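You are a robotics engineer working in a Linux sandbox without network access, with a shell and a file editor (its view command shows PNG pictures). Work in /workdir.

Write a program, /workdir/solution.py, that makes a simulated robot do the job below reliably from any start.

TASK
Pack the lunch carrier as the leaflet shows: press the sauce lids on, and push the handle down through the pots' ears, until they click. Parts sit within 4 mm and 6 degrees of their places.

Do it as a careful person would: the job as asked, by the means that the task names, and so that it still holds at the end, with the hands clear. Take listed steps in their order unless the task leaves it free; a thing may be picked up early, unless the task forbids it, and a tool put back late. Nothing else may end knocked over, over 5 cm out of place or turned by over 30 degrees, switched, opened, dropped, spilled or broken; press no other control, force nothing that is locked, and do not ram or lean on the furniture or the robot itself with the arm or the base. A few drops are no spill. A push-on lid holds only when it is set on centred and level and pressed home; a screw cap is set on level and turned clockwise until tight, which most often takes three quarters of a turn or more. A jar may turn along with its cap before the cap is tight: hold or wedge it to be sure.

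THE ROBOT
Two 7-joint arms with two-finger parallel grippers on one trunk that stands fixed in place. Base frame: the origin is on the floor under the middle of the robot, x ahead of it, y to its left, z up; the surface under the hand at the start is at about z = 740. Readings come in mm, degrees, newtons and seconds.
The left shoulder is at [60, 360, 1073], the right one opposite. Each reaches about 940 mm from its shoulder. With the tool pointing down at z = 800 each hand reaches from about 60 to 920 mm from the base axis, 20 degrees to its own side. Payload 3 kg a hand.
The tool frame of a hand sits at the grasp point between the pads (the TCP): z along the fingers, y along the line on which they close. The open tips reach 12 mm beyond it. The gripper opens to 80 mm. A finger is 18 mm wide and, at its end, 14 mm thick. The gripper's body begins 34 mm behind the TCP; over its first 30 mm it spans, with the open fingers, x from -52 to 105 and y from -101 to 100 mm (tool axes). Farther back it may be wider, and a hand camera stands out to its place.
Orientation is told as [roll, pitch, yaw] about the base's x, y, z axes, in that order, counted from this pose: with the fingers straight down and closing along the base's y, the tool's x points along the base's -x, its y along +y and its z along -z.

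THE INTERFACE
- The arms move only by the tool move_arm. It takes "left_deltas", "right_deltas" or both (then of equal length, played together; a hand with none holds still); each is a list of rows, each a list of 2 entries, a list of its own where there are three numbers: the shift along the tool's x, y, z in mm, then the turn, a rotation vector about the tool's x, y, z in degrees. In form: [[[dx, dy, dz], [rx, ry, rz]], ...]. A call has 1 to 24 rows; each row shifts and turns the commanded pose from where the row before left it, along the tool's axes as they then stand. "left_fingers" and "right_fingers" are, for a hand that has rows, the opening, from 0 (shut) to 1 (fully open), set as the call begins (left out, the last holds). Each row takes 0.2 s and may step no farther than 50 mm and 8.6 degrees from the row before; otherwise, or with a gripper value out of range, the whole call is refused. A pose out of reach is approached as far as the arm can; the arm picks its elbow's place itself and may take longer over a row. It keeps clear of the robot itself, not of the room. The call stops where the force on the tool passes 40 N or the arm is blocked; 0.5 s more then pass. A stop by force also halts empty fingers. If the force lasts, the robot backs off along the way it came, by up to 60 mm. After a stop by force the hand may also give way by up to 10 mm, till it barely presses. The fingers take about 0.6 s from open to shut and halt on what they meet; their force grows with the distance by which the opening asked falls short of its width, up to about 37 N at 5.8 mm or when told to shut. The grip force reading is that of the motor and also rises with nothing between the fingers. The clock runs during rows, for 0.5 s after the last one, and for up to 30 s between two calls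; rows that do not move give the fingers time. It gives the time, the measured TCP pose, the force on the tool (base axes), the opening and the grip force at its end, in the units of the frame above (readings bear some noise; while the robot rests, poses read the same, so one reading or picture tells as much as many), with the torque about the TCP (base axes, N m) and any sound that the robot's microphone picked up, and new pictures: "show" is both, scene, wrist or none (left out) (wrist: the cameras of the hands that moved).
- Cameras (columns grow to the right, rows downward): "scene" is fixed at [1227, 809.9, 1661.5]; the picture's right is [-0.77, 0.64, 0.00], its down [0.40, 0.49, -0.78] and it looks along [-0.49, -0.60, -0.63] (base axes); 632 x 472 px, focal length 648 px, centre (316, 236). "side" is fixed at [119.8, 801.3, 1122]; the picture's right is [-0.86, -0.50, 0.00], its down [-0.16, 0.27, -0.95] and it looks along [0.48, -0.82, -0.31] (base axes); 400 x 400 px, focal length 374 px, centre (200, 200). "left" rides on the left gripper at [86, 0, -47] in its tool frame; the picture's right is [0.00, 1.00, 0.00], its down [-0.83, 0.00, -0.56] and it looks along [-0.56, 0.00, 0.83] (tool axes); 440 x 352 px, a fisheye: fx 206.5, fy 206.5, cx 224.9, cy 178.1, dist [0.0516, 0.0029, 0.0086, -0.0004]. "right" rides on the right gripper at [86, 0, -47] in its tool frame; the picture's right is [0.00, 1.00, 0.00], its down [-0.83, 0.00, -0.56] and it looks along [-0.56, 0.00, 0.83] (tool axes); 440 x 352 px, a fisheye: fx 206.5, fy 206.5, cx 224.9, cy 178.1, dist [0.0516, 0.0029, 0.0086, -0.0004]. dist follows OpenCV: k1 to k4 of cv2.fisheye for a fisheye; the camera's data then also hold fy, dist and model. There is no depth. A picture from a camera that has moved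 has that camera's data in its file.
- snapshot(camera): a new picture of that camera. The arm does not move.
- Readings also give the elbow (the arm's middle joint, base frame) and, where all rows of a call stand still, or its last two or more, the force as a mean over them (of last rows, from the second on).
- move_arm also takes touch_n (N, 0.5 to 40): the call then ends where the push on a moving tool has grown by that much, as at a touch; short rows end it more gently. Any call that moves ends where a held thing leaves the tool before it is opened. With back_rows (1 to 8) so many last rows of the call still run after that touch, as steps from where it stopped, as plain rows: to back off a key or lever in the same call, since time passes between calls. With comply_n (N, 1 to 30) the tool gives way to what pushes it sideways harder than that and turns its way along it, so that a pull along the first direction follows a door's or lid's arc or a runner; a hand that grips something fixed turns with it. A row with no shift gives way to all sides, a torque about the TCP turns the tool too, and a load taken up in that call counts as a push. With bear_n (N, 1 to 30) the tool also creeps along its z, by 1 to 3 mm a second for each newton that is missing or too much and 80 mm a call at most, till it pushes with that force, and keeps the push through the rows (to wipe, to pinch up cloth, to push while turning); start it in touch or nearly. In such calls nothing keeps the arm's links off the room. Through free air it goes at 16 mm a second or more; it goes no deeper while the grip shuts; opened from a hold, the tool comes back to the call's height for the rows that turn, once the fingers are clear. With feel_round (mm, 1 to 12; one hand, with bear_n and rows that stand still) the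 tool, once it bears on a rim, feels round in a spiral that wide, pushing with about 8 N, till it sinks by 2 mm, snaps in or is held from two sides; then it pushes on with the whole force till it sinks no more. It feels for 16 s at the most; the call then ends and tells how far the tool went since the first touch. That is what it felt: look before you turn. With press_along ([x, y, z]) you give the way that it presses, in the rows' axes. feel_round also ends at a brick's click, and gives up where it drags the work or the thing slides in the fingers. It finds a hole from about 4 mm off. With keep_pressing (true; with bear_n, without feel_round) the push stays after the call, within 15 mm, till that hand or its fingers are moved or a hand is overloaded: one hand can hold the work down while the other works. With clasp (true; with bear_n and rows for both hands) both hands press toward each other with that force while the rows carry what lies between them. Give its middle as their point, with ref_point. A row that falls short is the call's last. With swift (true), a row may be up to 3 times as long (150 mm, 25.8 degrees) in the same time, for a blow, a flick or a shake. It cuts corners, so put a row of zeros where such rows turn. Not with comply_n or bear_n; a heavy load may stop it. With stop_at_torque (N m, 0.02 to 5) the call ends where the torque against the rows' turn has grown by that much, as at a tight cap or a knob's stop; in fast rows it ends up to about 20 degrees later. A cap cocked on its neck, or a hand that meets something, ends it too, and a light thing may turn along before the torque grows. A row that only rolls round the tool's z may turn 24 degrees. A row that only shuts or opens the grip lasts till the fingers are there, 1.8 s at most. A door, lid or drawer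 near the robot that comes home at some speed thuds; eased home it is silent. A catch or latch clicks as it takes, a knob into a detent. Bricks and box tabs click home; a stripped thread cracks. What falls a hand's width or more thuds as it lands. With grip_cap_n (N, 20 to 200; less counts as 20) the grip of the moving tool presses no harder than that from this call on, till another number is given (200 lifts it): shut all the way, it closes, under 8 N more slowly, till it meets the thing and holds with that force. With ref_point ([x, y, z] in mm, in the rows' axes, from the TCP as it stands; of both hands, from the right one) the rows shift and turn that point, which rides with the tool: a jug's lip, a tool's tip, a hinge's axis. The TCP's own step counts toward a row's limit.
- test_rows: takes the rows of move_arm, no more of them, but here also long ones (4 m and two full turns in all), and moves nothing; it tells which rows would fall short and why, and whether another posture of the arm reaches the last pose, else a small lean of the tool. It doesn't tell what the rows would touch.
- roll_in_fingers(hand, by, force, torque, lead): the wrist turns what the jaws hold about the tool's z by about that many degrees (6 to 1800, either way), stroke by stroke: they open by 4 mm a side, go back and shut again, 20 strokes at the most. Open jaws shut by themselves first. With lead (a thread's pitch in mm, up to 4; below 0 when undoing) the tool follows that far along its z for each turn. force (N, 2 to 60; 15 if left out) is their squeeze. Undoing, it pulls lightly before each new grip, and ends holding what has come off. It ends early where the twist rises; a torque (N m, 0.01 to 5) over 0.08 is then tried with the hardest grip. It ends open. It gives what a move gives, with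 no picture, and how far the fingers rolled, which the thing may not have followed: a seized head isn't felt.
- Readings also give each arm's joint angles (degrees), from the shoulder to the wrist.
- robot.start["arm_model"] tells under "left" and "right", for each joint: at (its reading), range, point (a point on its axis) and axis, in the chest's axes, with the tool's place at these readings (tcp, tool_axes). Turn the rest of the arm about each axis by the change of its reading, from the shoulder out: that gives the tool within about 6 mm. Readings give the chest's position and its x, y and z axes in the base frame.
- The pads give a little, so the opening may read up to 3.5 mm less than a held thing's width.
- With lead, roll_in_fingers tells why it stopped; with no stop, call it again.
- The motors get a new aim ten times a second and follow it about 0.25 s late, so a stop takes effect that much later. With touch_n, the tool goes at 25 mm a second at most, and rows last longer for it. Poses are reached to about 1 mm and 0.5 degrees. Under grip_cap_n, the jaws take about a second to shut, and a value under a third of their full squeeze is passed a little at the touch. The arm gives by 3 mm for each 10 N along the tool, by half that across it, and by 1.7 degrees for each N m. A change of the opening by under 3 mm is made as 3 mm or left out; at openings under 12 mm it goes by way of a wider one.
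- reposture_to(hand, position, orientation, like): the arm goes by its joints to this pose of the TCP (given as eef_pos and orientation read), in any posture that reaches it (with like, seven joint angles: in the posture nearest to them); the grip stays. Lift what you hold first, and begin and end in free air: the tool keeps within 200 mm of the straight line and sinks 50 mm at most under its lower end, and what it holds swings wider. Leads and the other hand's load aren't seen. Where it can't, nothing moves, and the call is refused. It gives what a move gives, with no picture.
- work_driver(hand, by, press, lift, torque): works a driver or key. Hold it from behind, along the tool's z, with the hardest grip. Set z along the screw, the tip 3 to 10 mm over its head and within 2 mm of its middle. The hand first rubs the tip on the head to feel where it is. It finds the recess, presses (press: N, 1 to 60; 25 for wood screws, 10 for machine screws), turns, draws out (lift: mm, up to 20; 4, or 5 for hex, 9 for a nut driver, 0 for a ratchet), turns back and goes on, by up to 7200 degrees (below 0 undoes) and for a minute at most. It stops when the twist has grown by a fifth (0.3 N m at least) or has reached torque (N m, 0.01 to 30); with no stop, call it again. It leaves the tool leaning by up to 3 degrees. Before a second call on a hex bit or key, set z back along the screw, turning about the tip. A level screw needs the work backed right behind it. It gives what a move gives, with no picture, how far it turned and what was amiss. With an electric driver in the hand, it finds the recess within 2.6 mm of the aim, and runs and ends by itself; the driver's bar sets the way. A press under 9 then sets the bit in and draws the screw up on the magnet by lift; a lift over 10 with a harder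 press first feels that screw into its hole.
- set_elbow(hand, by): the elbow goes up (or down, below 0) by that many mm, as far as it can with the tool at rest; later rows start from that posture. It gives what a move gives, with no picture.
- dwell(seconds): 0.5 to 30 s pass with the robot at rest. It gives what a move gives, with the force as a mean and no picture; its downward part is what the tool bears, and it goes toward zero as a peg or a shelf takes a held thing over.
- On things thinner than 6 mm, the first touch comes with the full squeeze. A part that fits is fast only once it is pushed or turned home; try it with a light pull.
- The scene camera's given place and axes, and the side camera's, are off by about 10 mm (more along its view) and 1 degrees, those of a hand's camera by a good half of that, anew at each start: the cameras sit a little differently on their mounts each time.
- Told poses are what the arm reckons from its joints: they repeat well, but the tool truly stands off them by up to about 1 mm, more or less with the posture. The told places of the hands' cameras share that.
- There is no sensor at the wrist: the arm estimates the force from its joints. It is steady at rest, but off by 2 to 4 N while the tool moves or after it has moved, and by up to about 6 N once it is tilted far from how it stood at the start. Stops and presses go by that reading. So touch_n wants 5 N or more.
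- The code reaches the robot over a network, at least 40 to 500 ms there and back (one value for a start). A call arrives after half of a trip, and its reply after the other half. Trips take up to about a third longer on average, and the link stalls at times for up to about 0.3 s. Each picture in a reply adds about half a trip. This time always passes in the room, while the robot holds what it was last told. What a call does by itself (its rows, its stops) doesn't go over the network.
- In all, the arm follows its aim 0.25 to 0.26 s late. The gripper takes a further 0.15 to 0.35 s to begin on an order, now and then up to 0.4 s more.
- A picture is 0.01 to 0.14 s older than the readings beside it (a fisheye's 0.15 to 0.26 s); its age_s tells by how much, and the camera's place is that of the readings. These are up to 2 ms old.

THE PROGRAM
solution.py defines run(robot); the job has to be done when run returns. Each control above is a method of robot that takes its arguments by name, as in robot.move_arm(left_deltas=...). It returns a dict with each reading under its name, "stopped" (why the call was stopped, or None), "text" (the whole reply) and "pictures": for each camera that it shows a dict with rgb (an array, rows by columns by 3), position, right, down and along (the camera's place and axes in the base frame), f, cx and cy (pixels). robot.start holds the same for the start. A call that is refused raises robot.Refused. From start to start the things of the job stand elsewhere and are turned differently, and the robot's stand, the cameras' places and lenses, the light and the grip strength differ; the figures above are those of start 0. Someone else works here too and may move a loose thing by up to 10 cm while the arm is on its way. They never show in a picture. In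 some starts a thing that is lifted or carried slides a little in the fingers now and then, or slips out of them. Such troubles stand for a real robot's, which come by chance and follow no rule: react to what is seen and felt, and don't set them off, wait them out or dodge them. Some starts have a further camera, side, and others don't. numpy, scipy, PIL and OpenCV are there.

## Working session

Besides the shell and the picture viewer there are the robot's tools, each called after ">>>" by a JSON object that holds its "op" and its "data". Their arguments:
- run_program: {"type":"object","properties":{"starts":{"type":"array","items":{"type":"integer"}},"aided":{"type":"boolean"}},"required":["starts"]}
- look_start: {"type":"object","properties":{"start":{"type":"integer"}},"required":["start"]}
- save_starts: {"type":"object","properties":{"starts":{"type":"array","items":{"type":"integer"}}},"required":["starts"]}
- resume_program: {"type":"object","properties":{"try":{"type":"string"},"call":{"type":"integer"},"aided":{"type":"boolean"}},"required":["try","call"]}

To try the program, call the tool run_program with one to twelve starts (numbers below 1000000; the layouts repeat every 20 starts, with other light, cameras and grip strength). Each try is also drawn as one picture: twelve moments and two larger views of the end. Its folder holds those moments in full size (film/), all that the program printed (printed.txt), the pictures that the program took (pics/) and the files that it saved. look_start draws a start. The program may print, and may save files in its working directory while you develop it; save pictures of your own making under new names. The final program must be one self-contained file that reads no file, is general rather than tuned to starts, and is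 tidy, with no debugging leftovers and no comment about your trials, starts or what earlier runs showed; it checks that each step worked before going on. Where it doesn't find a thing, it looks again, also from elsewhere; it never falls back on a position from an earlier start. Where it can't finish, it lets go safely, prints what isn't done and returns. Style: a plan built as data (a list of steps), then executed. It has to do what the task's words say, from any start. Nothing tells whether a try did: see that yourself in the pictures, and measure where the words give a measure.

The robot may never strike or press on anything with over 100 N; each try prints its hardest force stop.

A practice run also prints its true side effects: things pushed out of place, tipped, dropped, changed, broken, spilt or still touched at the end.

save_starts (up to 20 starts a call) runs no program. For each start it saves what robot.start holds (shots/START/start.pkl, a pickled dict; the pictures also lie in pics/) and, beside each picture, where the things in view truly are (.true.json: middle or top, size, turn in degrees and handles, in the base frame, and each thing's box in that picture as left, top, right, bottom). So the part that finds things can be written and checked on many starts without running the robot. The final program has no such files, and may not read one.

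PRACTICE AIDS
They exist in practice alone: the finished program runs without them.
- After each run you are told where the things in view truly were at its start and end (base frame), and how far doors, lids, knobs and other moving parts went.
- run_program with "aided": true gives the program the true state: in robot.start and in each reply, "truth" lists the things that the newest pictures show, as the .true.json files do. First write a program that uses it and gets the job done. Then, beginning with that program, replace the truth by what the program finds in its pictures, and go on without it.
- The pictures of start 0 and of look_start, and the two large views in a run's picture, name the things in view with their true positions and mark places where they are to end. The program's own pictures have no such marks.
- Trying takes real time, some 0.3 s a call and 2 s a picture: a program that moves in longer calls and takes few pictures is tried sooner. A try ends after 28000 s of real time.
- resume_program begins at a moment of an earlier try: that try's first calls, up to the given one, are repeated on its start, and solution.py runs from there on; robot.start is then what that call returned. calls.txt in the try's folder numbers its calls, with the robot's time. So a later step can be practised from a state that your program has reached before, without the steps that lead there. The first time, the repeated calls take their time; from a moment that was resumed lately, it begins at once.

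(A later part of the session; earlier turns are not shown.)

```bash
cd /workdir/dev; ls -la . src; wc -l src/*; cat mk.sh; cat devlog.py
```

```text
.:
total 160
drwxr-xr-x 4 agent agent 4096 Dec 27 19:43 .
drwxr-xr-x 9 agent agent 4096 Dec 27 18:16 ..
-rw-r--r-- 1 agent agent 1534 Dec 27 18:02 base.py
-rw-r--r-- 1 agent agent 1488 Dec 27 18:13 cal1.py
-rw-r--r-- 1 agent agent  689 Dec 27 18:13 cal2.py
-rw-r--r-- 1 agent agent 1423 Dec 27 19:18 cal3.py
-rw-r--r-- 1 agent agent 2662 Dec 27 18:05 camlib.py
-rw-r--r-- 1 agent agent 1897 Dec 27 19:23 col2.py
-rw-r--r-- 1 agent agent 2374 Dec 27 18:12 colstat.py
-rw-r--r-- 1 agent agent 4366 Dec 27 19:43 devlog.py
-rw-r--r-- 1 agent agent 3146 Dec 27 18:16 exp1.py
-rw-r--r-- 1 agent agent 2029 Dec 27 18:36 exp2.py
-rw-r--r-- 1 agent agent 2429 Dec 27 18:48 exp3.py
-rw-r--r-- 1 agent agent  920 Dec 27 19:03 exp4.py
-rw-r--r-- 1 agent agent  737 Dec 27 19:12 exp5.py
-rw-r--r-- 1 agent agent 1008 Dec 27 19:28 hd1.py
-rw-r--r-- 1 agent agent 2089 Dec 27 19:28 hd2.py
-rw-r--r-- 1 agent agent  880 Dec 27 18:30 leaf.py
-rw-r--r-- 1 agent agent  642 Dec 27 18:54 m.py
-rw-r--r-- 1 agent agent 2688 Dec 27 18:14 meas1.py
-rwxr-xr-x 1 agent agent  155 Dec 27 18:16 mk.sh
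-rw-r--r-- 1 agent agent  615 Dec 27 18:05 mont.py
-rw-r--r-- 1 agent agent 1191 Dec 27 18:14 mounts.pkl
-rw-r--r-- 1 agent agent 2819 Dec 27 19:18 off.py
drwxr-xr-x 3 agent agent 4096 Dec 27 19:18 old
-rw-r--r-- 1 agent agent  312 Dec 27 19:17 q.py
-rw-r--r-- 1 agent agent  920 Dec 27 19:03 rec.py
-rw-r--r-- 1 agent agent 1141 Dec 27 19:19 seats.pkl
-rw-r--r-- 1 agent agent 2314 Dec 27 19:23 shp.py
-rw-r--r-- 1 agent agent  859 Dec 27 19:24 shp2.py
-rw-r--r-- 1 agent agent  472 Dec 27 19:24 shp3.py
drwxr-xr-x 2 agent agent 4096 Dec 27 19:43 src
-rw-r--r-- 1 agent agent  595 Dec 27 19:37 t_board.py
-rw-r--r-- 1 agent agent  764 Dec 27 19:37 t_cand.py
-rw-r--r-- 1 agent agent  852 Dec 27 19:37 t_cup.py
-rw-r--r-- 1 agent agent  770 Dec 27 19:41 t_plan.py
-rw-r--r-- 1 agent agent 2051 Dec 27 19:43 t_route.py
-rw-r--r-- 1 agent agent 1841 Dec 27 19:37 t_scene.py
-rw-r--r-- 1 agent agent 2276 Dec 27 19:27 yaw1.py

src:
total 72
drwxr-xr-x 2 agent agent  4096 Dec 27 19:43 .
drwxr-xr-x 4 agent agent  4096 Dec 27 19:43 ..
-rw-r--r-- 1 agent agent  3586 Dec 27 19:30 10_geometry.py
-rw-r--r-- 1 agent agent 10210 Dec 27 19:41 20_view.py
-rw-r--r-- 1 agent agent  7728 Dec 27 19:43 30_things.py
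-rw-r--r-- 1 agent agent 10558 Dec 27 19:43 40_scene.py
-rw-r--r-- 1 agent agent  6980 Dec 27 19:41 50_hand.py
-rw-r--r-- 1 agent agent 18473 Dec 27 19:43 60_job.py
  126 src/10_geometry.py
  234 src/20_view.py
  175 src/30_things.py
  194 src/40_scene.py
  151 src/50_hand.py
  391 src/60_job.py
 1271 total
#!/bin/bash
# mk.sh [extra files]: build solution.py
cd /workdir/dev; cat src/*.py "$@" > /workdir/solution.py; python3 -m py_compile /workdir/solution.py


import pickle as _pk, time as _time
_LOG=open('log.txt','w')
def log(*a):
    np.set_printoptions(precision=1,suppress=True,linewidth=200)
    print(*a,file=_LOG,flush=True)
class _Rec:
    def __init__(s,robot):
        s.robot=robot; s.start=robot.start; s.Refused=robot.Refused; s.n=0; s.f=open('replies.pkl','wb'); s.dump('start',{},s.start)
    def dump(s,name,kw,r):
        q=dict(r)
        if q.get('pictures'): q['pictures']={c:{k:v for k,v in p.items() if k!='rgb'} for c,p in q['pictures'].items()}
        _pk.dump((s.n,name,kw,q),s.f); s.f.flush()
    def __getattr__(s,name):
        def f(**o):
            s.n+=1
            try: r=getattr(s.robot,name)(**o)
            except s.Refused as e:
                log(f'   #{s.n} REFUSED',name,e); raise
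            s.dump(name,o,r)
            extra=[l[:150] for l in r['text'].split('\n') if not l.startswith(('t:','chest','left_','right_')) and 'allow a turn' not in l]
            h='left' if 'left_deltas' in o or o.get('hand')=='left' else 'right'
            if h+'_eef_pos' in r and name!='snapshot':
                log(f"   #{s.n} {h[0]} t{r['t']:.0f} n{len(o.get(h+'_deltas',[]))}",'' if name=='move_arm' else name,{k.replace(h+'_',''):(round(v,2) if isinstance(v,float) else v) for k,v in o.items() if 'deltas' not in k} or '',r[h+'_eef_pos'],r[h+'_orientation'],'F',r[h+'_force'],'g',r[h+'_finger_gap'],r[h+'_grasp_force'],*(['J',np.round(r[h+'_joint angles']).astype(int)] if abs(r[h+'_orientation'][0])+abs(r[h+'_orientation'][1])>33 else []),*extra)
            else: log(f'   #{s.n}',name,*extra)
            return r
        return f
_run=run
def run(robot):
    t=_time.process_time()
    try: _run(_Rec(robot))
    finally: log('cpu',round(_time.process_time()-t,1))


def _p(x):
    if isinstance(x,Pose):
        if x.axis[2]<-.3: a=Rotation.from_matrix(x.axes@FINGERS_DOWN).as_euler('xyz',degrees=True); return f'{np.round(x.place,1)}rpy{np.round(a)}'
        return f'{np.round(x.place,1)}y{x.yaw:.1f}t{x.tilt:.1f}'
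    if isinstance(x,Thing): return x.kind.name+_p(x.pose)
    if isinstance(x,Route): return f'{x.hand.name} cost {x.cost:.0f} {_p(x.thing)} pick {_p(x.start@x.grip)} put {_p(x.end@x.grip)}'
    return str(x)
def _truth(job,kind):
    nm={'blue pot':'blue','yellow pot':'yellow','green pot':'green','red lid':'red','potato':'potato','corn slice':'corn','sauce cup':'chilli','sauce lid':'cup lid'}.get(kind.name,'handle')
    return [t for t in job.link.reply.get('truth') or [] if nm in t['name']]
def _wrap(cls,name,before=None,after=None):
    f=getattr(cls,name)
    def g(s,*a,**k):
        m=before(s,*a,**k) if before else None
        if isinstance(m,str): log(m)
        r=f(s,*a,**k)
        if after: log(after(s,m,r,*a,**k))
        return r
    setattr(cls,name,g)
def _hold(s,m,r,hand,view):
    h,a=measure(hand.load.kind,m,[view.at(Pose())],hand.load.kind.play,8 if hand.load.kind.wall else 0); d=m.inverse@h
    return f'HOLD {hand.load.kind.name} shift(tool) {np.round(h.place-m.place,1)} rot {np.round(turn_of(d.axes),1)} agree {a:.2f} used {hand.held is not m}'
_wrap(Job,'take',lambda s,r:'TAG take '+_p(r),lambda s,m,res,r:f'TOOK {res} {_p(r.thing)}')
_wrap(Job,'set_on',lambda s,r,h,p:'TAG set '+r.thing.kind.name)
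_wrap(Job,'set_aside',lambda s,h,e:'TAG aside '+_p(e))
_wrap(Job,'check_hold',lambda s,h,v:h.held,_hold)
_wrap(Job,'lower',None,lambda s,m,r,h,e,d:f'LOWER short {r:.1f} end {_p(e)} is {_p(h.pose@h.held)}')
_wrap(Job,'inspect',lambda s,h,t,g:'TAG inspect '+t.kind.name)
_wrap(Job,'survey',lambda s,k:'TAG survey '+k.name,lambda s,m,r,k:'SCENE '+' '.join(_p(t) for t in s.scene.things if not t.packed))
_wrap(Job,'begin',lambda s:'TAG begin',lambda s,m,r:'SCENE '+' '.join(_p(t) for t in s.scene.things)+f' seats {[np.round(h.lens.seat,1) for h in s.hands]}')
_wrap(Job,'press',lambda s,h,f:'TAG press',lambda s,m,r,h,f:f'PRESS {r} z {h.pose.place[2]:.1f}')
_wrap(Job,'report',lambda s,t,e,a:f'CHECK {t.kind.name} err {_p(e)} agree {a:.2f}')
_wrap(Scene,'follow_carrier',lambda s,v:s.top.pose,lambda s,m,r,v:f'FOLLOW {r} {_p(s.top)} moved {np.round(s.top.pose.place-m.place,1)[:2]} {s.top.pose.yaw-m.yaw:.1f} agree {fit(s.top.kind.outline,s.top.pose,clearest(v,s.top.pose.place),(.1,.1,0,0,0,0),(2,))[1]:.2f}')
_print=print
def print(*a,**k):
    if 'file' not in k: _print('PRINT',*a,file=_LOG,flush=True)
    _print(*a,**k)
```

```bash
cd /workdir/dev; cat src/10_geometry.py src/20_view.py
```

```text
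import copy
import itertools
from dataclasses import dataclass, replace

import cv2
import numpy as np
from scipy.ndimage import gaussian_filter1d
from scipy.optimize import linear_sum_assignment
from scipy.spatial.transform import Rotation

# ---------------------------------------------------------------- geometry

UP = np.array([0.0, 0.0, 1.0])
FINGERS_DOWN = np.diag([-1.0, 1.0, -1.0])


def vec(*values):
    return np.array(values, float)


def length(v):
    return np.linalg.norm(v, axis=-1)


def unit(v):
    return v / np.maximum(length(v), 1e-9)[..., None]


def heading(degrees):
    """Level unit vector(s) at this angle from the x axis."""
    a = np.radians(degrees)
    return np.stack([np.cos(a), np.sin(a), np.zeros_like(a)], -1)


def bearing(v):
    return float(np.degrees(np.arctan2(v[1], v[0])))


def wrap(degrees, period=360.0):
    return (degrees + period / 2) % period - period / 2


def turn(rotation_vector):
    """Rotation matrix of a rotation vector given in degrees."""
    return Rotation.from_rotvec(np.array(rotation_vector, float), degrees=True).as_matrix()


def turn_of(matrix):
    return Rotation.from_matrix(matrix).as_rotvec(degrees=True)


def angle_between(a, b):
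    return float(np.degrees(np.arccos(np.clip(unit(a) @ unit(b), -1, 1))))


def swing(a, b):
    """The least rotation that takes direction a to direction b."""
    return turn(unit(np.cross(a, b)) * angle_between(a, b))


def attitude(yaw=0.0, pitch=0.0, roll=0.0):
    """Tool axes for an orientation as the robot tells it."""
    return Rotation.from_euler("xyz", [roll, pitch, yaw], degrees=True).as_matrix() @ FINGERS_DOWN


def apart(a, b):
    """Distance between two places as seen from above."""
    return float(np.hypot(a[0] - b[0], a[1] - b[1]))


class Pose:
    """A place with three axes; `pose @ x` carries a pose or points out of its frame."""

    def __init__(self, place=(0, 0, 0), axes=np.eye(3)):
        self.place, self.axes = np.array(place, float), axes

    def __matmul__(self, other):
        if isinstance(other, Pose):
            return Pose(self @ other.place, self.axes @ other.axes)
        return other @ self.axes.T + self.place

    @property
    def inverse(self):
        return Pose(-self.place @ self.axes, self.axes.T)

    @property
    def axis(self):
        return self.axes[:, 2]

    @property
    def tilt(self):
        return angle_between(self.axis, UP)

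    @property
    def yaw(self):
        return bearing(self.axes[:, 0])

    def shifted(self, shift):
        return Pose(self.place + shift, self.axes)

    def at_height(self, z):
        return Pose((*self.place[:2], z), self.axes)

    def turned(self, degrees):
        """Turned about its own axis."""
        return Pose(self.place, self.axes @ turn(UP * degrees))

    def nudged(self, change):
        """Shifted and turned in its own frame by six numbers."""
        return self @ Pose(change[:3], turn(change[3:6]))


def upright(place, yaw=0.0):
    return Pose(place, turn(UP * yaw))


def solve(misfits, start, spread, scale):
    """Robust least squares; each unknown is expected within its `spread` of zero."""
    x, loose = start.copy(), np.flatnonzero(spread)
    for _ in range(5):
        now = misfits(x)
        slopes = np.stack([(misfits(x + 0.01 * step) - now) / 0.01 for step in np.eye(len(x))[loose]], 1)
        weighted = slopes.T * 0.5 / (1 + (now / scale) ** 2)
        firmness = 1 / spread[loose] ** 2
        x[loose] -= np.linalg.solve(weighted @ slopes + np.diag(firmness), weighted @ now + firmness * x[loose])
    return x


# ---------------------------------------------------------------- pictures

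class Lens:
    """What is known of one hand's camera: its true seat and its colour balance."""

    WOOD = vec(140, 104, 69)

    def __init__(self):
        self.seat = np.zeros(6)
        self.gain = np.ones(3, np.float32)

    def balance(self, views):
        rgb = np.concatenate([view.rgb[:240].reshape(-1, 3) for view in views]) + 1
        r, g, b = rgb.T
        wood = (g > 0.5 * r) & (g < 0.9 * r) & (b > 0.3 * g) & (b < 0.72 * g) & (r > 45)
        if wood.sum() > 2000:
            self.gain = (self.WOOD / np.median(rgb[wood], 0)).astype(np.float32)


class View:
    """One picture of a hand's fisheye camera, with the hand's pose at that moment."""

    def __init__(self, picture, hand_pose, gap, lens):
        self.hand_pose, self.gap, self.lens = hand_pose, gap, lens
        self.rgb = cv2.GaussianBlur(picture["rgb"].astype(np.float32), (0, 0), 0.7)
        u, _, vt = np.linalg.svd(np.stack([picture[key] for key in ("right", "down", "along")], 1))
        self.told = Pose(picture["position"], u @ vt)
        self.focal = vec(picture["f"], picture["fy"])
        self.centre = vec(picture["cx"], picture["cy"])
        self.bend = np.append(np.array(picture["dist"], float)[::-1], 1.0)
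        self.covered = np.zeros(self.rgb.shape[:2], np.uint8)
        self.reseat()

    def reseat(self):
        self.camera = self.told.nudged(self.lens.seat)

    def at(self, hand_pose):
        """The same view with the hand elsewhere; at Pose() places count in the tool's frame."""
        view = copy.copy(self)
        view.camera, view.hand_pose = hand_pose @ self.hand_pose.inverse @ self.camera, hand_pose
        return view

    def behind(self, blocks):
        """The same view, without the parts of the picture that these blocks cover."""
        view = copy.copy(self)
        view.covered = np.zeros_like(self.covered)
        for block in blocks:
            cv2.fillConvexPoly(view.covered, cv2.convexHull(self.project(block.points).astype(np.int32)), 1)
        view.covered = cv2.dilate(view.covered, np.ones((9, 9)))
        return view

    def project(self, points):
        q = (points - self.camera.place) @ self.camera.axes
        off = np.hypot(q[..., 0], q[..., 1])
        angle = np.arctan2(off, q[..., 2])
        bent = angle * np.polyval(self.bend, np.minimum(angle, 1.4) ** 2)
        return self.centre + self.focal * q[..., :2] * (bent / np.maximum(off, 1e-9))[..., None]

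    def sees(self, points, margin=2.0):
        """Which points are in the picture and not behind the hand's own fingers or body."""
        uv = self.project(points)
        seen = (uv > 2).all(-1) & (uv < vec(*self.rgb.shape[1::-1]) - 3).all(-1)
        column, row = np.moveaxis((uv * seen[..., None]).astype(int), -1, 0)
        seen &= (length(uv - self.centre) < 1.08 * self.focal[0]) & (self.covered[row, column] == 0)
        to_tool = self.hand_pose.inverse
        eye, q = to_tool @ self.camera.place, to_tool @ points
        for x in (21.0, 9.0, 0.0, -9.0):
            part = (eye[0] - x) / np.maximum(eye[0] - q[..., 0], 1e-6)
            y, z = (eye[k] + part * (q[..., k] - eye[k]) for k in (1, 2))
            out = np.abs(y) - self.gap / 2
            finger = (z < 12 + margin) & (out > -margin) & (out < 18 - 0.35 * z + margin)
            seen &= ~((z < margin - 32 if x > 10 else finger) & (part < 1))
        return seen

    def clarity(self, points):
        """About 1 for a place seen from straight above at 300 mm; less from afar or aslant."""
        ray = self.camera.place - points
        return 300 * ray[..., 2] ** 2 / length(ray) ** 3

    def pixels(self, uv):
        """White-balanced colours at these picture places."""
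        flat = uv.reshape(-1, uv.shape[-2], 2).astype(np.float32)
        rgb = cv2.remap(self.rgb, flat, None, cv2.INTER_LINEAR, borderMode=cv2.BORDER_REPLICATE)
        return rgb.reshape(uv.shape[:-1] + (3,)) * self.lens.gain + 1.0

    def colours(self, points):
        return self.pixels(self.project(points))


def darkness(rgb):
    return -0.5 * np.log(rgb.mean(-1) + 10)


def hue(rgb):
    """Two numbers that tell a colour whatever the light's strength."""
    logs = np.log(rgb + 3)
    return logs[..., 1:] - logs[..., :2]


def like(colour):
    return lambda rgb: -length(hue(rgb) - colour)


def redness(low, high, sign=1):
    return lambda rgb: sign * 2 * np.clip(-hue(rgb)[..., 0], low, high)


def greyness(rgb):
    return -2 * np.clip(length(hue(rgb)), 0.12, 0.4)


def tint(colour, *tolerance):
    """A test of colours that gives 1 for this hue and 0 for others."""
    return lambda rgb: np.exp(-length((hue(rgb) - colour) / vec(*tolerance)) ** 4)


def black(rgb):
    return np.clip((75 - rgb.max(-1)) / 20, 0, 1) * (length(hue(rgb)) < 0.25)


# ---------------------------------------------------------------- outlines

class Sweep:
    """One side of the outline of a convex section drawn along a line or round an axis.

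    `feature` maps colours to a value that falls on leaving the section; with None any
    change of colour counts as its edge.
    """

    def __init__(self, corners, along, side, feature, radial=None):
        self.corners, self.along, self.side = corners, along, side
        self.feature, self.radial = feature, radial

    def silhouette(self, eye):
        """The outline's points as seen from `eye`, and the way out of the section at each."""
        points = self.corners.mean(1)
        for _ in range(2):
            out = unit(np.cross(points - eye, self.along))
            if self.radial is not None:
                out *= np.sign((out * self.radial).sum(-1))[:, None]
            out *= self.side
            farthest = np.einsum("nkc,nc->nk", self.corners, out).argmax(1)
            points = self.corners[np.arange(len(out)), farthest]
        return points, out


def ring(section, side, feature, count=60):
    """Outer (1) or inner (-1) outline of a section of (radius, height) corners."""
    radial, (radius, height) = heading(np.arange(count) * 360.0 / count), vec(*section).T
    corners = radial[:, None] * radius[:, None] + UP * height[:, None]
    return Sweep(corners, np.cross(UP, radial), side, feature, radial)


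def oval(radius, height, wide, tall):
    return [(radius + wide * x, height + tall * z) for x, z, _ in heading(np.arange(0, 360, 7.5))]


def bar(start, end, corners, feature, count=24):
    """Both long outlines of a straight bar whose section has these corners."""
    spine = np.linspace(start, end, count)
    along = np.tile(unit(spine[-1] - spine[0]), (count, 1))
    return [Sweep(spine[:, None] + vec(*corners), along, side, feature) for side in (1, -1)]


class Edges:
    """The edges that one view shows within `reach` pixels of a sweep's outline."""

    def __init__(self, view, sweep, pose, reach):
        self.view, self.sweep = view, sweep
        self.points, out = sweep.silhouette(pose.inverse @ view.camera.place)
        uv = view.project(pose @ self.points)
        along = unit(view.project(pose @ (self.points + 0.3 * sweep.along)) - uv)
        self.normal = along[:, ::-1] * vec(1, -1)
        self.normal *= np.sign(((view.project(pose @ (self.points + 0.3 * out)) - uv) * self.normal).sum(-1))[:, None]
        steps = np.arange(-reach - 3, reach + 3.1, 0.5)
        line = uv[:, None] + steps[:, None] * self.normal[:, None]
        rgb = sum(view.pixels(line + k * along[:, None]) for k in (-1, 0, 1)) / 3
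        change, steps, rows = rgb[:, :-4] - rgb[:, 4:], steps[2:-2], np.arange(len(uv))
        if sweep.feature:
            fall = sweep.feature(rgb[:, :-4]) - sweep.feature(rgb[:, 4:])
        else:
            fall = 0.5 * length(change) / (rgb[:, 2:-2].mean(-1) + 30)
        best = 4 + (fall * (1 - 0.5 * (steps / (reach + 1)) ** 2))[:, 4:-4].argmax(1)
        near = best[:, None] + np.arange(-4, 5)
        slope = np.einsum("nkc,nc->nk", change[rows[:, None], near], change[rows, best])
        weight = np.maximum(slope - 0.6 * slope.max(1, keepdims=True), 1e-9)
        self.found = uv + ((weight * steps[near]).sum(1) / weight.sum(1))[:, None] * self.normal
        self.visible = view.sees(pose @ self.points)
        self.good = self.visible & (fall[rows, best] > 0.05)

    def misfit(self, pose):
        """Pixels by which the outline, at this pose, lies outside the edges found."""
        return ((self.view.project(pose @ self.points) - self.found) * self.normal).sum(-1)[self.good]


def agreement(edges, pose):
    """The share of the visible outline that lies on an edge."""
    hits = sum(np.exp(-(e.misfit(pose) / 1.5) ** 2).sum() for e in edges)
    return hits / max(sum(e.visible.sum() for e in edges), 20)


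def fit(outline, guess, views, spread, reaches=(12, 7, 4, 2.5, 2)):
    """Moves a pose till the outline lies on the pictures' edges; gives it and its agreement."""
    change = np.zeros(6)
    for reach in reaches:
        edges = [Edges(view, sweep, guess.nudged(change), reach) for view in views for sweep in outline]

        def misfits(x):
            pose = guess.nudged(x)
            return np.concatenate([e.misfit(pose) for e in edges])

        change = solve(misfits, change, vec(*spread), max(0.6, reach / 5))
    pose = guess.nudged(change)
    return pose, agreement(edges, pose)


def ridge(start, end, count):
    """Points along a thin bright edge, each with the direction across it."""
    points = np.linspace(start, end, count)
    return np.stack([points, np.tile(unit(np.cross(points[-1] - points[0], UP)), (count, 1))], 1)


def fit_yaw(ridges, pose, views, within):
    """Turns a pose about its axis till its ridges lie on bright lines."""
    yaws = np.arange(-within, within + 0.1, 0.25)
    across = np.stack([ridges[:, 0] + step * ridges[:, 1] for step in (-2.6, 0, 2.6)])
    points = pose @ np.einsum("yij,snj->syni", turn(UP * yaws[:, None]), across)
    contrast = np.zeros(len(yaws))
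    for view in views:
        left, middle, right = darkness(view.colours(points))
        contrast += (np.clip((left + right) / 2 - middle, -0.1, 0.1) * view.sees(points[1])).mean(1)
    return pose.turned(yaws[gaussian_filter1d(contrast, 3).argmax()])
```

```bash
cd /workdir/dev; cat src/30_things.py src/40_scene.py
```

```text
# ---------------------------------------------------------------- the carrier's parts

TABLE, BOARD = 740.0, 748.0


@dataclass
class Block:
    """A solid under a flat top: a box with rounded corners or, with `wall`, only its wall."""

    top: Pose
    half: tuple = (0.0, 0.0)
    radius: float = 0.0
    wall: float = 0.0
    depth: float = np.inf

    @property
    def points(self):
        ways = heading(np.arange(7.5, 360, 15) if self.radius else np.arange(45, 360, 90))
        rim = np.sign(ways) * (*self.half, 0) + self.radius * ways
        return self.top @ np.concatenate([rim - depth * UP for depth in np.linspace(0, self.depth, 2 + int(self.depth // 40))])

    def beside(self, points):
        out = np.abs((self.top.inverse @ points)[..., :2]) - self.half
        return length(np.maximum(out, 0)) + np.minimum(out.max(-1), 0) - self.radius

    def distance(self, points):
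        beside, above = self.beside(points), (points - self.top.place) @ self.top.axis
        if self.wall:
            beside = np.abs(beside) - self.wall / 2
        return np.maximum(beside, np.maximum(above, -self.depth - above))


def disc(radius, height, x=0.0, wall=0.0):
    return Block(Pose((x, 0, height)), radius=radius, wall=wall, depth=height)


def box(x, half_x, half_y, height, depth=None):
    return Block(Pose((x, 0, height)), (half_x, half_y), depth=depth or height)


def pinches(height, leans, offset):
    """Leaning tool poses across a round thing, off its middle, that keep clear of a pot's wall."""
    return [Pose((offset * way, 0, height), attitude(0, lean * way)) for lean in leans for way in (1, -1)]


@dataclass
class Patch:
    """An area of one colour by which something is spotted from above."""

    test: object
    height: float = 0.0
    radius: float = 0.0
    half: tuple = (0.0, 0.0)
    yaws: tuple = (0,)


@dataclass(eq=False)
class Kind:
    """How one kind of part looks and is held. Lengths are in its own frame, z up from its underside."""

    name: str
    count: int
    radius: float           # of a circle round all of it
    foot: float             # radius of the face it stands on
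    patch: Patch
    outline: list
    blocks: list
    grips: list             # tool poses that hold it
    width: float            # what the fingers read when they hold it
    margin: float = 11.0    # how much wider they open to take it
    squeeze: float = 20.0
    drop: float = 0.0       # how far over its place it is let go, where the fingers can't go deeper
    play: tuple = (4, 4, 4, 6, 6, 0)    # how far its pose may be off from where it is expected
    round: bool = True      # if not, only a half turn leaves it looking the same
    ridges: np.ndarray = None
    wall: object = None     # colour test of its outer wall

    def turnings(self, pose):
        return [pose.turned(degrees) for degrees in range(0, 360, 15 if self.round else 180)]

    def aligned(self, pose, other):
        """`pose`, turned as near to `other` as leaves the part looking the same."""
        yaw = (pose.inverse @ other).yaw
        return pose.turned(yaw if self.round else yaw - wrap(yaw, 180))

    def blocks_at(self, pose):
        return [replace(block, top=pose @ block.top) for block in self.blocks]


WOOD = tint((-0.27, -0.35), 0.13, 0.22)
GREY = tint((0.0, 0.0), 0.12, 0.14)
TABLE_TOP = tint((0.19, 0.15), 0.1, 0.12)
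BOARD_PATCH = Patch(lambda rgb: WOOD(rgb) - TABLE_TOP(rgb), half=(160, 430), yaws=range(-6, 7))
LEAFLET_PATCH = Patch(lambda rgb: GREY(rgb) - TABLE_TOP(rgb), half=(25, 220), yaws=range(-24, 25, 2))

POTATO = Kind(
    "potato", 4, radius=19.5, foot=0, patch=Patch(tint((-0.42, 0.16), 0.22, 0.25), 20, 17),
    outline=[ring(oval(0, 16.2, 19.2, 17.5), 1, like((-0.42, 0.16)), 36)],
    blocks=[disc(19.5, 33)], grips=pinches(24.5, (7, 14, 25), 3.5), width=37.3, drop=8,
    play=(4, 4, 4, 0, 0, 0))

CORN = Kind(
    "corn slice", 4, radius=19, foot=18, patch=Patch(tint((-0.11, -0.31), 0.1, 0.2), 20, 17),
    outline=[ring([(18.55, 3), (18.55, 24)], 1, None, 36)],
    blocks=[disc(19, 26)], grips=pinches(26, (7, 14, 25), 3.5), width=35.6, drop=6.5)

CUP = Kind(
    "sauce cup", 2, radius=23, foot=19, patch=Patch(tint((-1.05, -0.12), 0.45, 0.3), 20, 19),
    outline=[ring([(19.9, 1), (23.1, 28.6)], 1, None, 36),
             ring([(21, 23.7), (21.4, 28.4)], -1, redness(0.2, 0.7, -1), 36)],
    blocks=[disc(23, 28)], grips=pinches(26, (5, 10, 20), 3), width=44.8)

SAUCE_LID = Kind(
    "sauce lid", 2, radius=25.5, foot=25, patch=Patch(tint((-0.66, -0.55), 0.22, 0.42), 8, 24),
    outline=[ring([(25.5, 0.7), (25.5, 9.2)], 1, redness(0.2, 0.52), 36)],
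    blocks=[disc(25.5, 9)], grips=[Pose(12.8 * UP, attitude())], width=49.4)

EARS = np.concatenate(
    [ridge((x * 77.5, -9, 46), (x * 77.5, 9, 46), 10) for x in (1, -1)]
    + [ridge((x * 69, y, 46), (x * 76, y, 46), 5) for x in (1, -1) for y in (11.2, -11.2)])
DIVIDERS = np.concatenate([ridge(10 * way + 22 * UP, 56 * way + 22 * UP, 10) for way in heading(vec(0, 90, 180, 270))])
RINGS = np.array([(24.2 * way + vec(x, 0, 12.5), way) for x in (30, -30) for way in heading(np.arange(0, 360, 18))])
STOREY = 45.0

# Once the red lid is on, the ears of the pot under it tell how the carrier is turned.
RED_LID = Kind(
    "red lid", 1, radius=66, foot=62, patch=Patch(tint((-1.05, -0.05), 0.4, 0.25), 8, 60),
    outline=[ring([(61, 10.2)], 1, redness(0.2, 0.8)),
             ring([(11.4, 11.3), (11.7, 31)], 1, redness(0.2, 0.8, -1), 24)],
    blocks=[disc(66, 11), disc(12.5, 31)], grips=[Pose(26 * UP, attitude())], width=23.8, squeeze=200,
    ridges=EARS - np.array([STOREY * UP, 0 * UP]))


def pot(name, wall, ridges, fittings):
    """A pot, ears along its x; it is held by its wall."""
    return Kind(
        name, 1, radius=80, foot=58, patch=Patch(GREY, 44, 62),
        outline=[ring(oval(64.6, 47.6, 1.6, 2.45), side, darkness) for side in (1, -1)],
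        blocks=[disc(64.6, 50, wall=3), disc(64, 4.5), box(72, 7, 12.5, 46), box(-72, 7, 12.5, 46), *fittings],
        grips=[Pose(64.3 * heading(at) + 42 * UP, attitude(at + way)) for at in (45, 90, 135) for way in (90, -90)],
        width=3.5, margin=19, squeeze=200, play=(4, 4, 3, 3, 3, 0), round=False,
        ridges=np.concatenate([EARS, ridges]), wall=wall)


QUARTERED = [box(0, 63, 1.5, 22), box(0, 1.5, 63, 22)]
BLUE_POT = pot("blue pot", tint((0.25, 0.5), 0.35, 0.35), DIVIDERS, QUARTERED)
YELLOW_POT = pot("yellow pot", tint((-0.3, -1.3), 0.25, 0.6), DIVIDERS, QUARTERED)
GREEN_POT = pot("green pot", tint((0.5, -0.5), 0.5, 0.45), RINGS, [disc(24.2, 12.5, x, 2.5) for x in (30, -30)])

# The handle's frame sits in the middle of its bar, x along the bar, the legs reaching down its z.
LYING = np.array([[0.0, 0.0, 1.0], [1.0, 0.0, 0.0], [0.0, 1.0, 0.0]])
LEG = [(x, y, 0) for x in (-1.5, 1.5) for y in (-7.8, 7.8)]
HANDLE = Kind(
    "handle", 1, radius=80, foot=0, patch=Patch(black, 8, half=(7, 39), yaws=range(0, 180, 10)),
    outline=[*bar((72.5, 0, -8), (72.5, 0, -155), LEG, greyness), *bar((-72.5, 0, -8), (-72.5, 0, -155), LEG, greyness),
             *bar((-36, 0, 0), (36, 0, 0), [(0, y, z) for y in (-6.6, 6.6) for z in (-7.6, 7.6)], darkness, 14)],
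    blocks=[box(0, 74, 8, 2, 4), box(0, 40, 8, 8, 16), box(72.5, 1.5, 8, 2, 175), box(-72.5, 1.5, 8, 2, 175)],
    grips=[Pose((x, 8.5, -22), LYING.T @ attitude(0, 35)) for x in (72.5, -72.5)],
    width=2.4, margin=19, squeeze=200, play=(3, 4, 4, 4, 1.5, 1.5), round=False)

POTS = (BLUE_POT, YELLOW_POT, GREEN_POT)
KINDS = (*POTS, RED_LID, HANDLE, POTATO, CORN, CUP, SAUCE_LID)


@dataclass(eq=False)
class Thing:
    kind: Kind
    pose: Pose
    packed: bool = False

    @property
    def blocks(self):
        return self.kind.blocks_at(self.pose)


# ---------------------------------------------------------------- finding things

SURE = 0.45     # the agreement from which a fitted outline is believed


class Chart:
    """Several views, laid over each other on level planes round a place."""

    CELL = 3.0

    def __init__(self, views, middle=(660, -150), half=(300, 720)):
        x, y = (np.arange(m - h, m + h, self.CELL) for m, h in zip(middle, half))
        self.grid = np.stack([*np.meshgrid(x, y, indexing="ij"), np.zeros((len(x), len(y)))], -1)
        self.views, self.planes = views, {}

    def share(self, test, z):
        """How well each cell at height z passes a colour test; clear views count most."""
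        if z not in self.planes:
            points = self.grid + z * UP
            weights = [view.sees(points) * view.clarity(points) ** 4 for view in self.views]
            self.planes[z] = [view.colours(points) for view in self.views], weights / (sum(weights) + 1e-4)
        return sum(test(rgb) * weight for rgb, weight in zip(*self.planes[z])).astype(np.float32)

    def spots(self, patch, floor=BOARD, hidden=()):
        """Level poses at which the chart shows a patch, the likeliest first; none under `hidden`."""
        share, reach = self.share(patch.test, floor + patch.height), patch.radius + length(vec(*patch.half))
        steps = np.arange(-((reach + 24) // self.CELL), (reach + 24) // self.CELL + 1) * self.CELL
        cells, scores = np.stack(np.broadcast_arrays(steps[:, None], steps, 0.0), -1), []
        for yaw in patch.yaws:
            out = Block(upright((0, 0, 0), yaw), patch.half, patch.radius).beside(cells)
            inside, around = (out > -24) & (out < 0), (out > patch.radius / 6) & (out < 21)
            scores.append(cv2.filter2D(share, -1, inside / inside.sum() - around / around.sum(),
                                       borderType=cv2.BORDER_CONSTANT))
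        scores = np.array(scores)
        for block in hidden:
            scores[:, block.distance(self.grid + (floor + 2) * UP) < 0] = 0
        while scores.max() > 0.28:
            k, i, j = np.unravel_index(scores.argmax(), scores.shape)
            scores[:, length(self.grid - self.grid[i, j]) < 1.7 * reach] = 0
            yield upright(self.grid[i, j] + floor * UP, patch.yaws[k])


def clearest(views, place):
    """Those views that show a place best."""
    clear = {view: view.clarity(place) * (1 if view.sees(place, margin=6) else 0.1) for view in views}
    return [view for view in sorted(clear, key=clear.get)[-4:] if clear[view] >= 0.55 * max(clear.values())]


def measure(kind, guess, views, spread, yaw_within=5):
    """Fits a part to the views; gives its pose and their agreement with it."""
    pose, agreed = fit(kind.outline, guess, views, spread)
    if yaw_within and kind.ridges is not None:
        pose = fit_yaw(kind.ridges, pose, views, yaw_within)
    return pose, agreed


def wall_share(kind, place, views):
    """How much of a pot's outer wall, where the views face it, has the colour of this kind."""
    outward = heading(np.arange(0, 360, 6))
    points, seen = place + 65 * outward + 22 * UP, [np.zeros(5)]
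    for view in views:
        faced = view.sees(points) & ((unit(view.camera.place - points) * outward).sum(-1) > 0.3)
        seen.append(kind.wall(view.colours(points))[faced])
    return np.concatenate(seen).mean()


def rough_pots(views):
    """Where the pots stand, roughly, by a camera whose seat is not yet known."""
    fits = [fit(BLUE_POT.outline, spot, clearest(views, spot.place), (15, 15, 25, 0, 0, 0), (16, 10, 6, 4))
            for spot in itertools.islice(Chart(views).spots(BLUE_POT.patch), 8)]
    return [pose.at_height(BOARD) for pose, agreed in sorted(fits, key=lambda f: -f[1])[:len(POTS)] if agreed > 0.3]


def calibrate(lens, views):
    """Finds how a camera truly sits on its hand, from the pots' rims seen from many sides."""
    pots = rough_pots(views)
    change = np.zeros(6 + 2 * len(pots))

    def apply(x):
        lens.seat = x[:6]
        for view in views:
            view.reseat()
        return [pose.shifted((*shift, 0)) for pose, shift in zip(pots, x[6:].reshape(-1, 2))]

    def misfits(x):
        return np.concatenate([e.misfit(pose) for group, pose in zip(edges, apply(x)) for e in group])

    if not pots:
        return False
    for reach in (16, 10, 6, 4, 3, 2):
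        edges = [[Edges(view, sweep, pose, reach) for view in views for sweep in BLUE_POT.outline]
                 for pose in apply(change)]
        change = solve(misfits, change, np.repeat((10, 1, 20), (3, 3, len(change) - 6)), max(0.5, reach / 5))
    return max(agreement(group, pose) for group, pose in zip(edges, apply(change))) > SURE


class Scene:
    """What is known of the work place: the board, the leaflet and every part seen so far."""

    def __init__(self, board, leaflet_foot):
        self.board = Block(board, BOARD_PATCH.half)
        self.leaflet = Block(leaflet_foot @ Pose((-25, 0, 0), turn((0, -55, 0))) @ Pose((150, 0, 0)), (160, 230))
        self.things = []

    def all(self, kind):
        return [thing for thing in self.things if thing.kind is kind]

    @property
    def top(self):
        """The pot or lid that is uppermost on the carrier."""
        return max((t for t in self.things if t.packed and t.kind in (*POTS, RED_LID)), key=lambda t: t.pose.place[2])

    def blocks(self, but=None):
        """All that a hand must keep off; fingertips may come close to the board and the table."""
        ground = [replace(self.board, top=self.board.top.shifted(-3 * UP)), Block(Pose((0, 0, TABLE - 3)), (3e3, 3e3))]
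        return [*ground, self.leaflet, *(block for thing in self.things if thing is not but for block in thing.blocks)]

    def rests(self, kind, spot):
        """The ways in which a part may lie at a spot, each with how far its pose may be off."""
        if kind is HANDLE:
            return [(spot.at_height(BOARD + 8).turned(side) @ Pose(axes=LYING), (10, 0, 10, 0, 5, 0)) for side in (0, 180)]
        out, steps = self.board.beside(spot.place), 4 * np.eye(3)
        rests = [(spot.at_height(z), (8, 8, 0.5, 0.3, 0.3, 0))
                 for z, possible in ((BOARD, out < 8), (TABLE, out > kind.foot - 8)) if possible]
        if kind.foot and -20 < out < kind.foot + 8:
            outward = unit(self.board.beside(spot.place + steps) - self.board.beside(spot.place - steps))
            tilt = np.arctan2(BOARD - TABLE, kind.foot + max(out - 0.3 * kind.patch.height, -3))
            place = spot.at_height(TABLE).place + np.sin(tilt) * (kind.foot * UP - kind.patch.height * outward)
            rests.append((Pose(place, turn(np.cross(UP, outward) * np.degrees(tilt))), (8, 8, 2, 6, 6, 0)))
        return rests

    def examine(self, kind, spot, views, known=()):
        """The best fit of a loose part at a spot or at a known pose; a level one is favoured."""
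        guesses = self.rests(kind, spot) + [(pose, kind.play) for pose in known]
        fits = [measure(kind, guess, views, spread, 90 if kind.wall else 0) for guess, spread in guesses]
        return max(fits, key=lambda f: f[1] - 0.04 * (abs(wrap(f[0].tilt, 90)) > 0.5))

    def sightings(self, kind, chart):
        """The poses of the loose parts of a kind that a chart shows, the surest first."""
        covers = [thing for thing in self.things if thing.kind in (*POTS, RED_LID) and (thing.packed or not kind.wall)]
        hidden = [self.leaflet] + [Block(thing.pose.shifted(50 * UP), radius=66) for thing in covers if thing.kind is not kind]
        fits = [self.examine(kind, spot, clearest(chart.views, spot.place))
                for spot in itertools.islice(chart.spots(kind.patch, hidden=hidden), kind.count + 3)
                if not kind.wall or wall_share(kind, spot.place, chart.views) > 0.15]
        poses = []
        for pose, agreed in sorted(fits, key=lambda f: -f[1]):
            if agreed > SURE and all(apart(pose.place, other.place) > kind.radius for other in poses):
                poses.append(pose)
        return poses

    def notice(self, chart):
        """Brings the loose parts up to date from a chart; gives those that it shows."""
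        seen = []
        for kind in KINDS:
            loose = [thing for thing in self.all(kind) if not thing.packed]
            unknown = kind.count - len(self.all(kind))
            poses = self.sightings(kind, chart)[:len(loose) + unknown] if loose or unknown else []
            loose += [Thing(kind, Pose()) for _ in range(len(poses) - len(loose))]
            gaps = np.array([[apart(pose.place, thing.pose.place) ** 0.5 for thing in loose] for pose in poses])
            for i, j in zip(*linear_sum_assignment(gaps.reshape(len(poses), len(loose)))):
                loose[j].pose = poses[i]
                seen.append(loose[j])
            self.things += [thing for thing in seen if thing not in self.things]
        return seen

    def shift_carrier(self, change):
        for thing in self.things:
            if thing.packed:
                thing.pose = change @ thing.pose

    def follow_carrier(self, views):
        """Measures the carrier by its top, looking round if it has moved; tells if it was found."""
        top, floor = self.top, self.top.pose.place[2]
        others = [Block(t.pose.shifted(200 * UP), radius=50) for t in self.things if t.kind.wall and not t.packed]
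        spots = Chart(views, top.pose.place, (160, 160)).spots(top.kind.patch, floor, others)
        for guess in itertools.chain([top.pose], itertools.islice(spots, 3)):
            pose, agreed = fit(top.kind.outline, guess, clearest(views, guess.place), (8, 8, 0, 0, 0, 0))
            if agreed > SURE:
                within = 4 if apart(pose.place, top.pose.place) < 4 else 90
                pose = fit_yaw(top.kind.ridges, upright(pose.place, top.pose.yaw), clearest(views, pose.place), within)
                self.shift_carrier(pose @ top.pose.inverse)
                return True
        return False

    def free_places(self, thing):
        """Poses on the board at which a part can be set down, with room all round."""
        if thing.kind is HANDLE:
            return [thing.pose]
        half_x, half_y = vec(*self.board.half) - thing.kind.foot - 15
        places = self.board.top @ vec(*itertools.product(np.arange(-half_x, half_x, 25), np.arange(-half_y, half_y, 25), [0]))
        room = np.min([block.distance(places + 4 * UP) for block in self.blocks(thing)[2:]], 0) - thing.kind.radius
        return [Pose(place) for place in places[room > min(45, room.max() - 10)]]
```

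```bash
cd /workdir/dev; cat src/50_hand.py
```

```text
# ---------------------------------------------------------------- arms

class Mishap(Exception):
    """Something did not go as planned."""


def gripper(gap):
    """Points on the outside of the fingers and the hand's body, in the tool's frame."""
    points = []
    for z in (12, 3, -5, -10, -15, -21, -30):
        wide, thick = np.interp(-z, (5, 21), (9, 10.5)), np.interp(-z, (5, 21), (14, 26.5))
        steps = np.linspace(0, 1, 5 if z == 12 else 3)
        points += [((2 * x - 1) * wide, side * (gap / 2 + y * thick), z) for x in steps for y in steps for side in (1, -1)]
    for z, count in ((-32, 11), (-65, 5), (-120, 5)):
        points += itertools.product(np.linspace(-52, 35, count // 2 + 1), np.linspace(-100, 100, count), [z])
        points += itertools.product((58, 82, 105), (-25, 0, 25), [z])
    return vec(*points)


def crowding(points, blocks):
    """For each set of points: 0 in free air, more near the blocks, infinite where they touch."""
    low, high = points.min((0, 1)), points.max((0, 1))
    cost = np.zeros(len(points))
    for block in blocks:
        if block.distance((low + high) / 2) < length(high - low) / 2 + 15:
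            room = block.distance(points).min(-1)
            cost += np.where(room > 0.2, 30 * np.exp(-np.abs(room) / 3), np.inf)
    return cost


class Link:
    """The robot, with its latest reply and the number of clicks heard so far."""

    def __init__(self, robot):
        self.robot, self.reply, self.clicks = robot, robot.start, 0

    def move_arm(self, **arguments):
        try:
            self.reply = self.robot.move_arm(**arguments)
        except self.robot.Refused as refusal:
            raise Mishap(f"a move was refused: {refusal}") from refusal
        self.clicks += any(sound in str(self.reply.get("heard")) for sound in ("snap", "click"))
        return self.reply["stopped"]


class Hand:
    """One arm with its gripper and camera, moved by absolute poses."""

    STILL = [[0.0, 0.0, 0.0], [0.0, 0.0, 0.0]]

    def __init__(self, link, name):
        self.link, self.name = link, name
        self.side = 1 if name == "left" else -1
        self.shoulder = vec(*link.reply["chest position"]) + (60, 360 * self.side, 0)
        self.parking = Pose((480, 520 * self.side, 1040), attitude())
        self.lens = Lens()
        self.load, self.held = None, None    # the thing in the fingers and its pose in the tool's frame

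    def reading(self, key):
        return self.link.reply[f"{self.name}_{key}"]

    @property
    def pose(self):
        return Pose(self.reading("eef_pos"), attitude(*self.reading("orientation")[::-1]))

    @property
    def gap(self):
        return self.reading("finger_gap")

    def holds(self, kind):
        return abs(self.gap - kind.width) < min(0.6 * kind.width, 6) and self.reading("grasp_force") > 8

    def points(self, gap=None):
        """Points on the gripper and its load, in the tool's frame."""
        load = [block.points for block in self.load.kind.blocks_at(self.held)] if self.load else []
        return np.concatenate([gripper(max(self.gap, gap or 0)), *load])

    def lean_and_twist(self, pose):
        """The tool's lean from straight down, its yaw, and how far that is from the wrist's middle."""
        lean = swing(-UP, pose.axis)
        middle = bearing(pose.place - self.shoulder) - 45 * self.side
        twist = wrap(bearing(-(lean.T @ pose.axes)[:, 0]) - middle)
        return turn_of(lean), middle + twist, twist

    def strain(self, pose):
        """How awkward a pose is for the arm; infinite if it is out of reach."""
        flange = pose.place - 207 * pose.axis - self.shoulder
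        stretch = length(flange - 88 * unit(flange - (flange @ pose.axis) * pose.axis))
        lean, _, twist = self.lean_and_twist(pose)
        if not (290 < stretch < 705 and abs(twist) < 150 and length(lean) < 62):
            return np.inf
        return 8 * (stretch / 700) ** 8 + 6 * (twist / 150) ** 4 + length(lean) / 8

    def between(self, start, end, shares):
        """Poses on the way from one pose to another, turning the way that the wrist can."""
        (lean0, yaw0, _), (lean1, yaw1, _) = self.lean_and_twist(start), self.lean_and_twist(end)
        return [Pose(start.place + s * (end.place - start.place),
                     turn(lean0 + s * (lean1 - lean0)) @ attitude(yaw0 + s * (yaw1 - yaw0))) for s in shares]

    def rows(self, start, end, step):
        """Rows of at most `step` mm from one pose to another, easing in and out."""
        (lean0, yaw0, _), (lean1, yaw1, _) = self.lean_and_twist(start), self.lean_and_twist(end)
        spin = length(lean1 - lean0) + abs(yaw1 - yaw0)
        count = int(max(length(end.place - start.place) / step, spin / min(8.2, step / 2))) + 1
        shares = np.cumsum([0.3, 0.7] + [1] * (count - 1) + [0.7, 0.3] if count > 2 else [1] * count)
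        poses = [start] + self.between(start, end, shares / shares[-1])
        changes = [before.inverse @ after for before, after in zip(poses, poses[1:])]
        return [[change.place.tolist(), turn_of(change.axes).tolist()] for change in changes]

    def move(self, *path, step=40.0, gap=None, rest=0, **options):
        """Goes through the poses of `path`; gives why it was stopped, or None."""
        path = [self.pose, *path]
        rows = [row for start, end in zip(path, path[1:]) for row in self.rows(start, end, step)] + [self.STILL] * rest
        if gap is not None:
            options[f"{self.name}_fingers"] = float(np.clip(gap / 80, 0, 1))
        for first in range(0, len(rows), 24):
            stopped = self.link.move_arm(**{f"{self.name}_deltas": rows[first:first + 24]}, **options)
            if stopped:
                return stopped
        return None

    def go(self, *path, **options):
        """A move through free air, which has to arrive."""
        stopped = self.move(*path, **options)
        if stopped or length(self.pose.place - path[-1].place) > 15:
            raise Mishap(f"the {self.name} hand did not arrive: {stopped or 'out of reach'}")

    def settle(self, pose):
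        """Takes out the small error that a longer move leaves."""
        for _ in range(2):
            error = self.pose.inverse @ pose
            if length(error.place) > 0.6 or length(turn_of(error.axes)) > 0.35:
                self.go(pose, step=5)

    def feel(self, pose, force=7, step=5.0):
        """Goes slowly toward a pose till it touches something; gives how far short it ends."""
        way = unit(pose.place - self.pose.place)
        self.move(pose, step=step, touch_n=force)
        return (pose.place - self.pose.place) @ way

    def fingers(self, gap, **options):
        self.move(gap=gap, rest=5, **options)

    def backed(self, distance, pose=None):
        return (pose or self.pose) @ Pose((0, 0, -distance))

    def look(self):
        self.move(rest=1, show="wrist")
        return View(self.link.reply["pictures"][self.name], self.pose, self.gap, self.lens)
```

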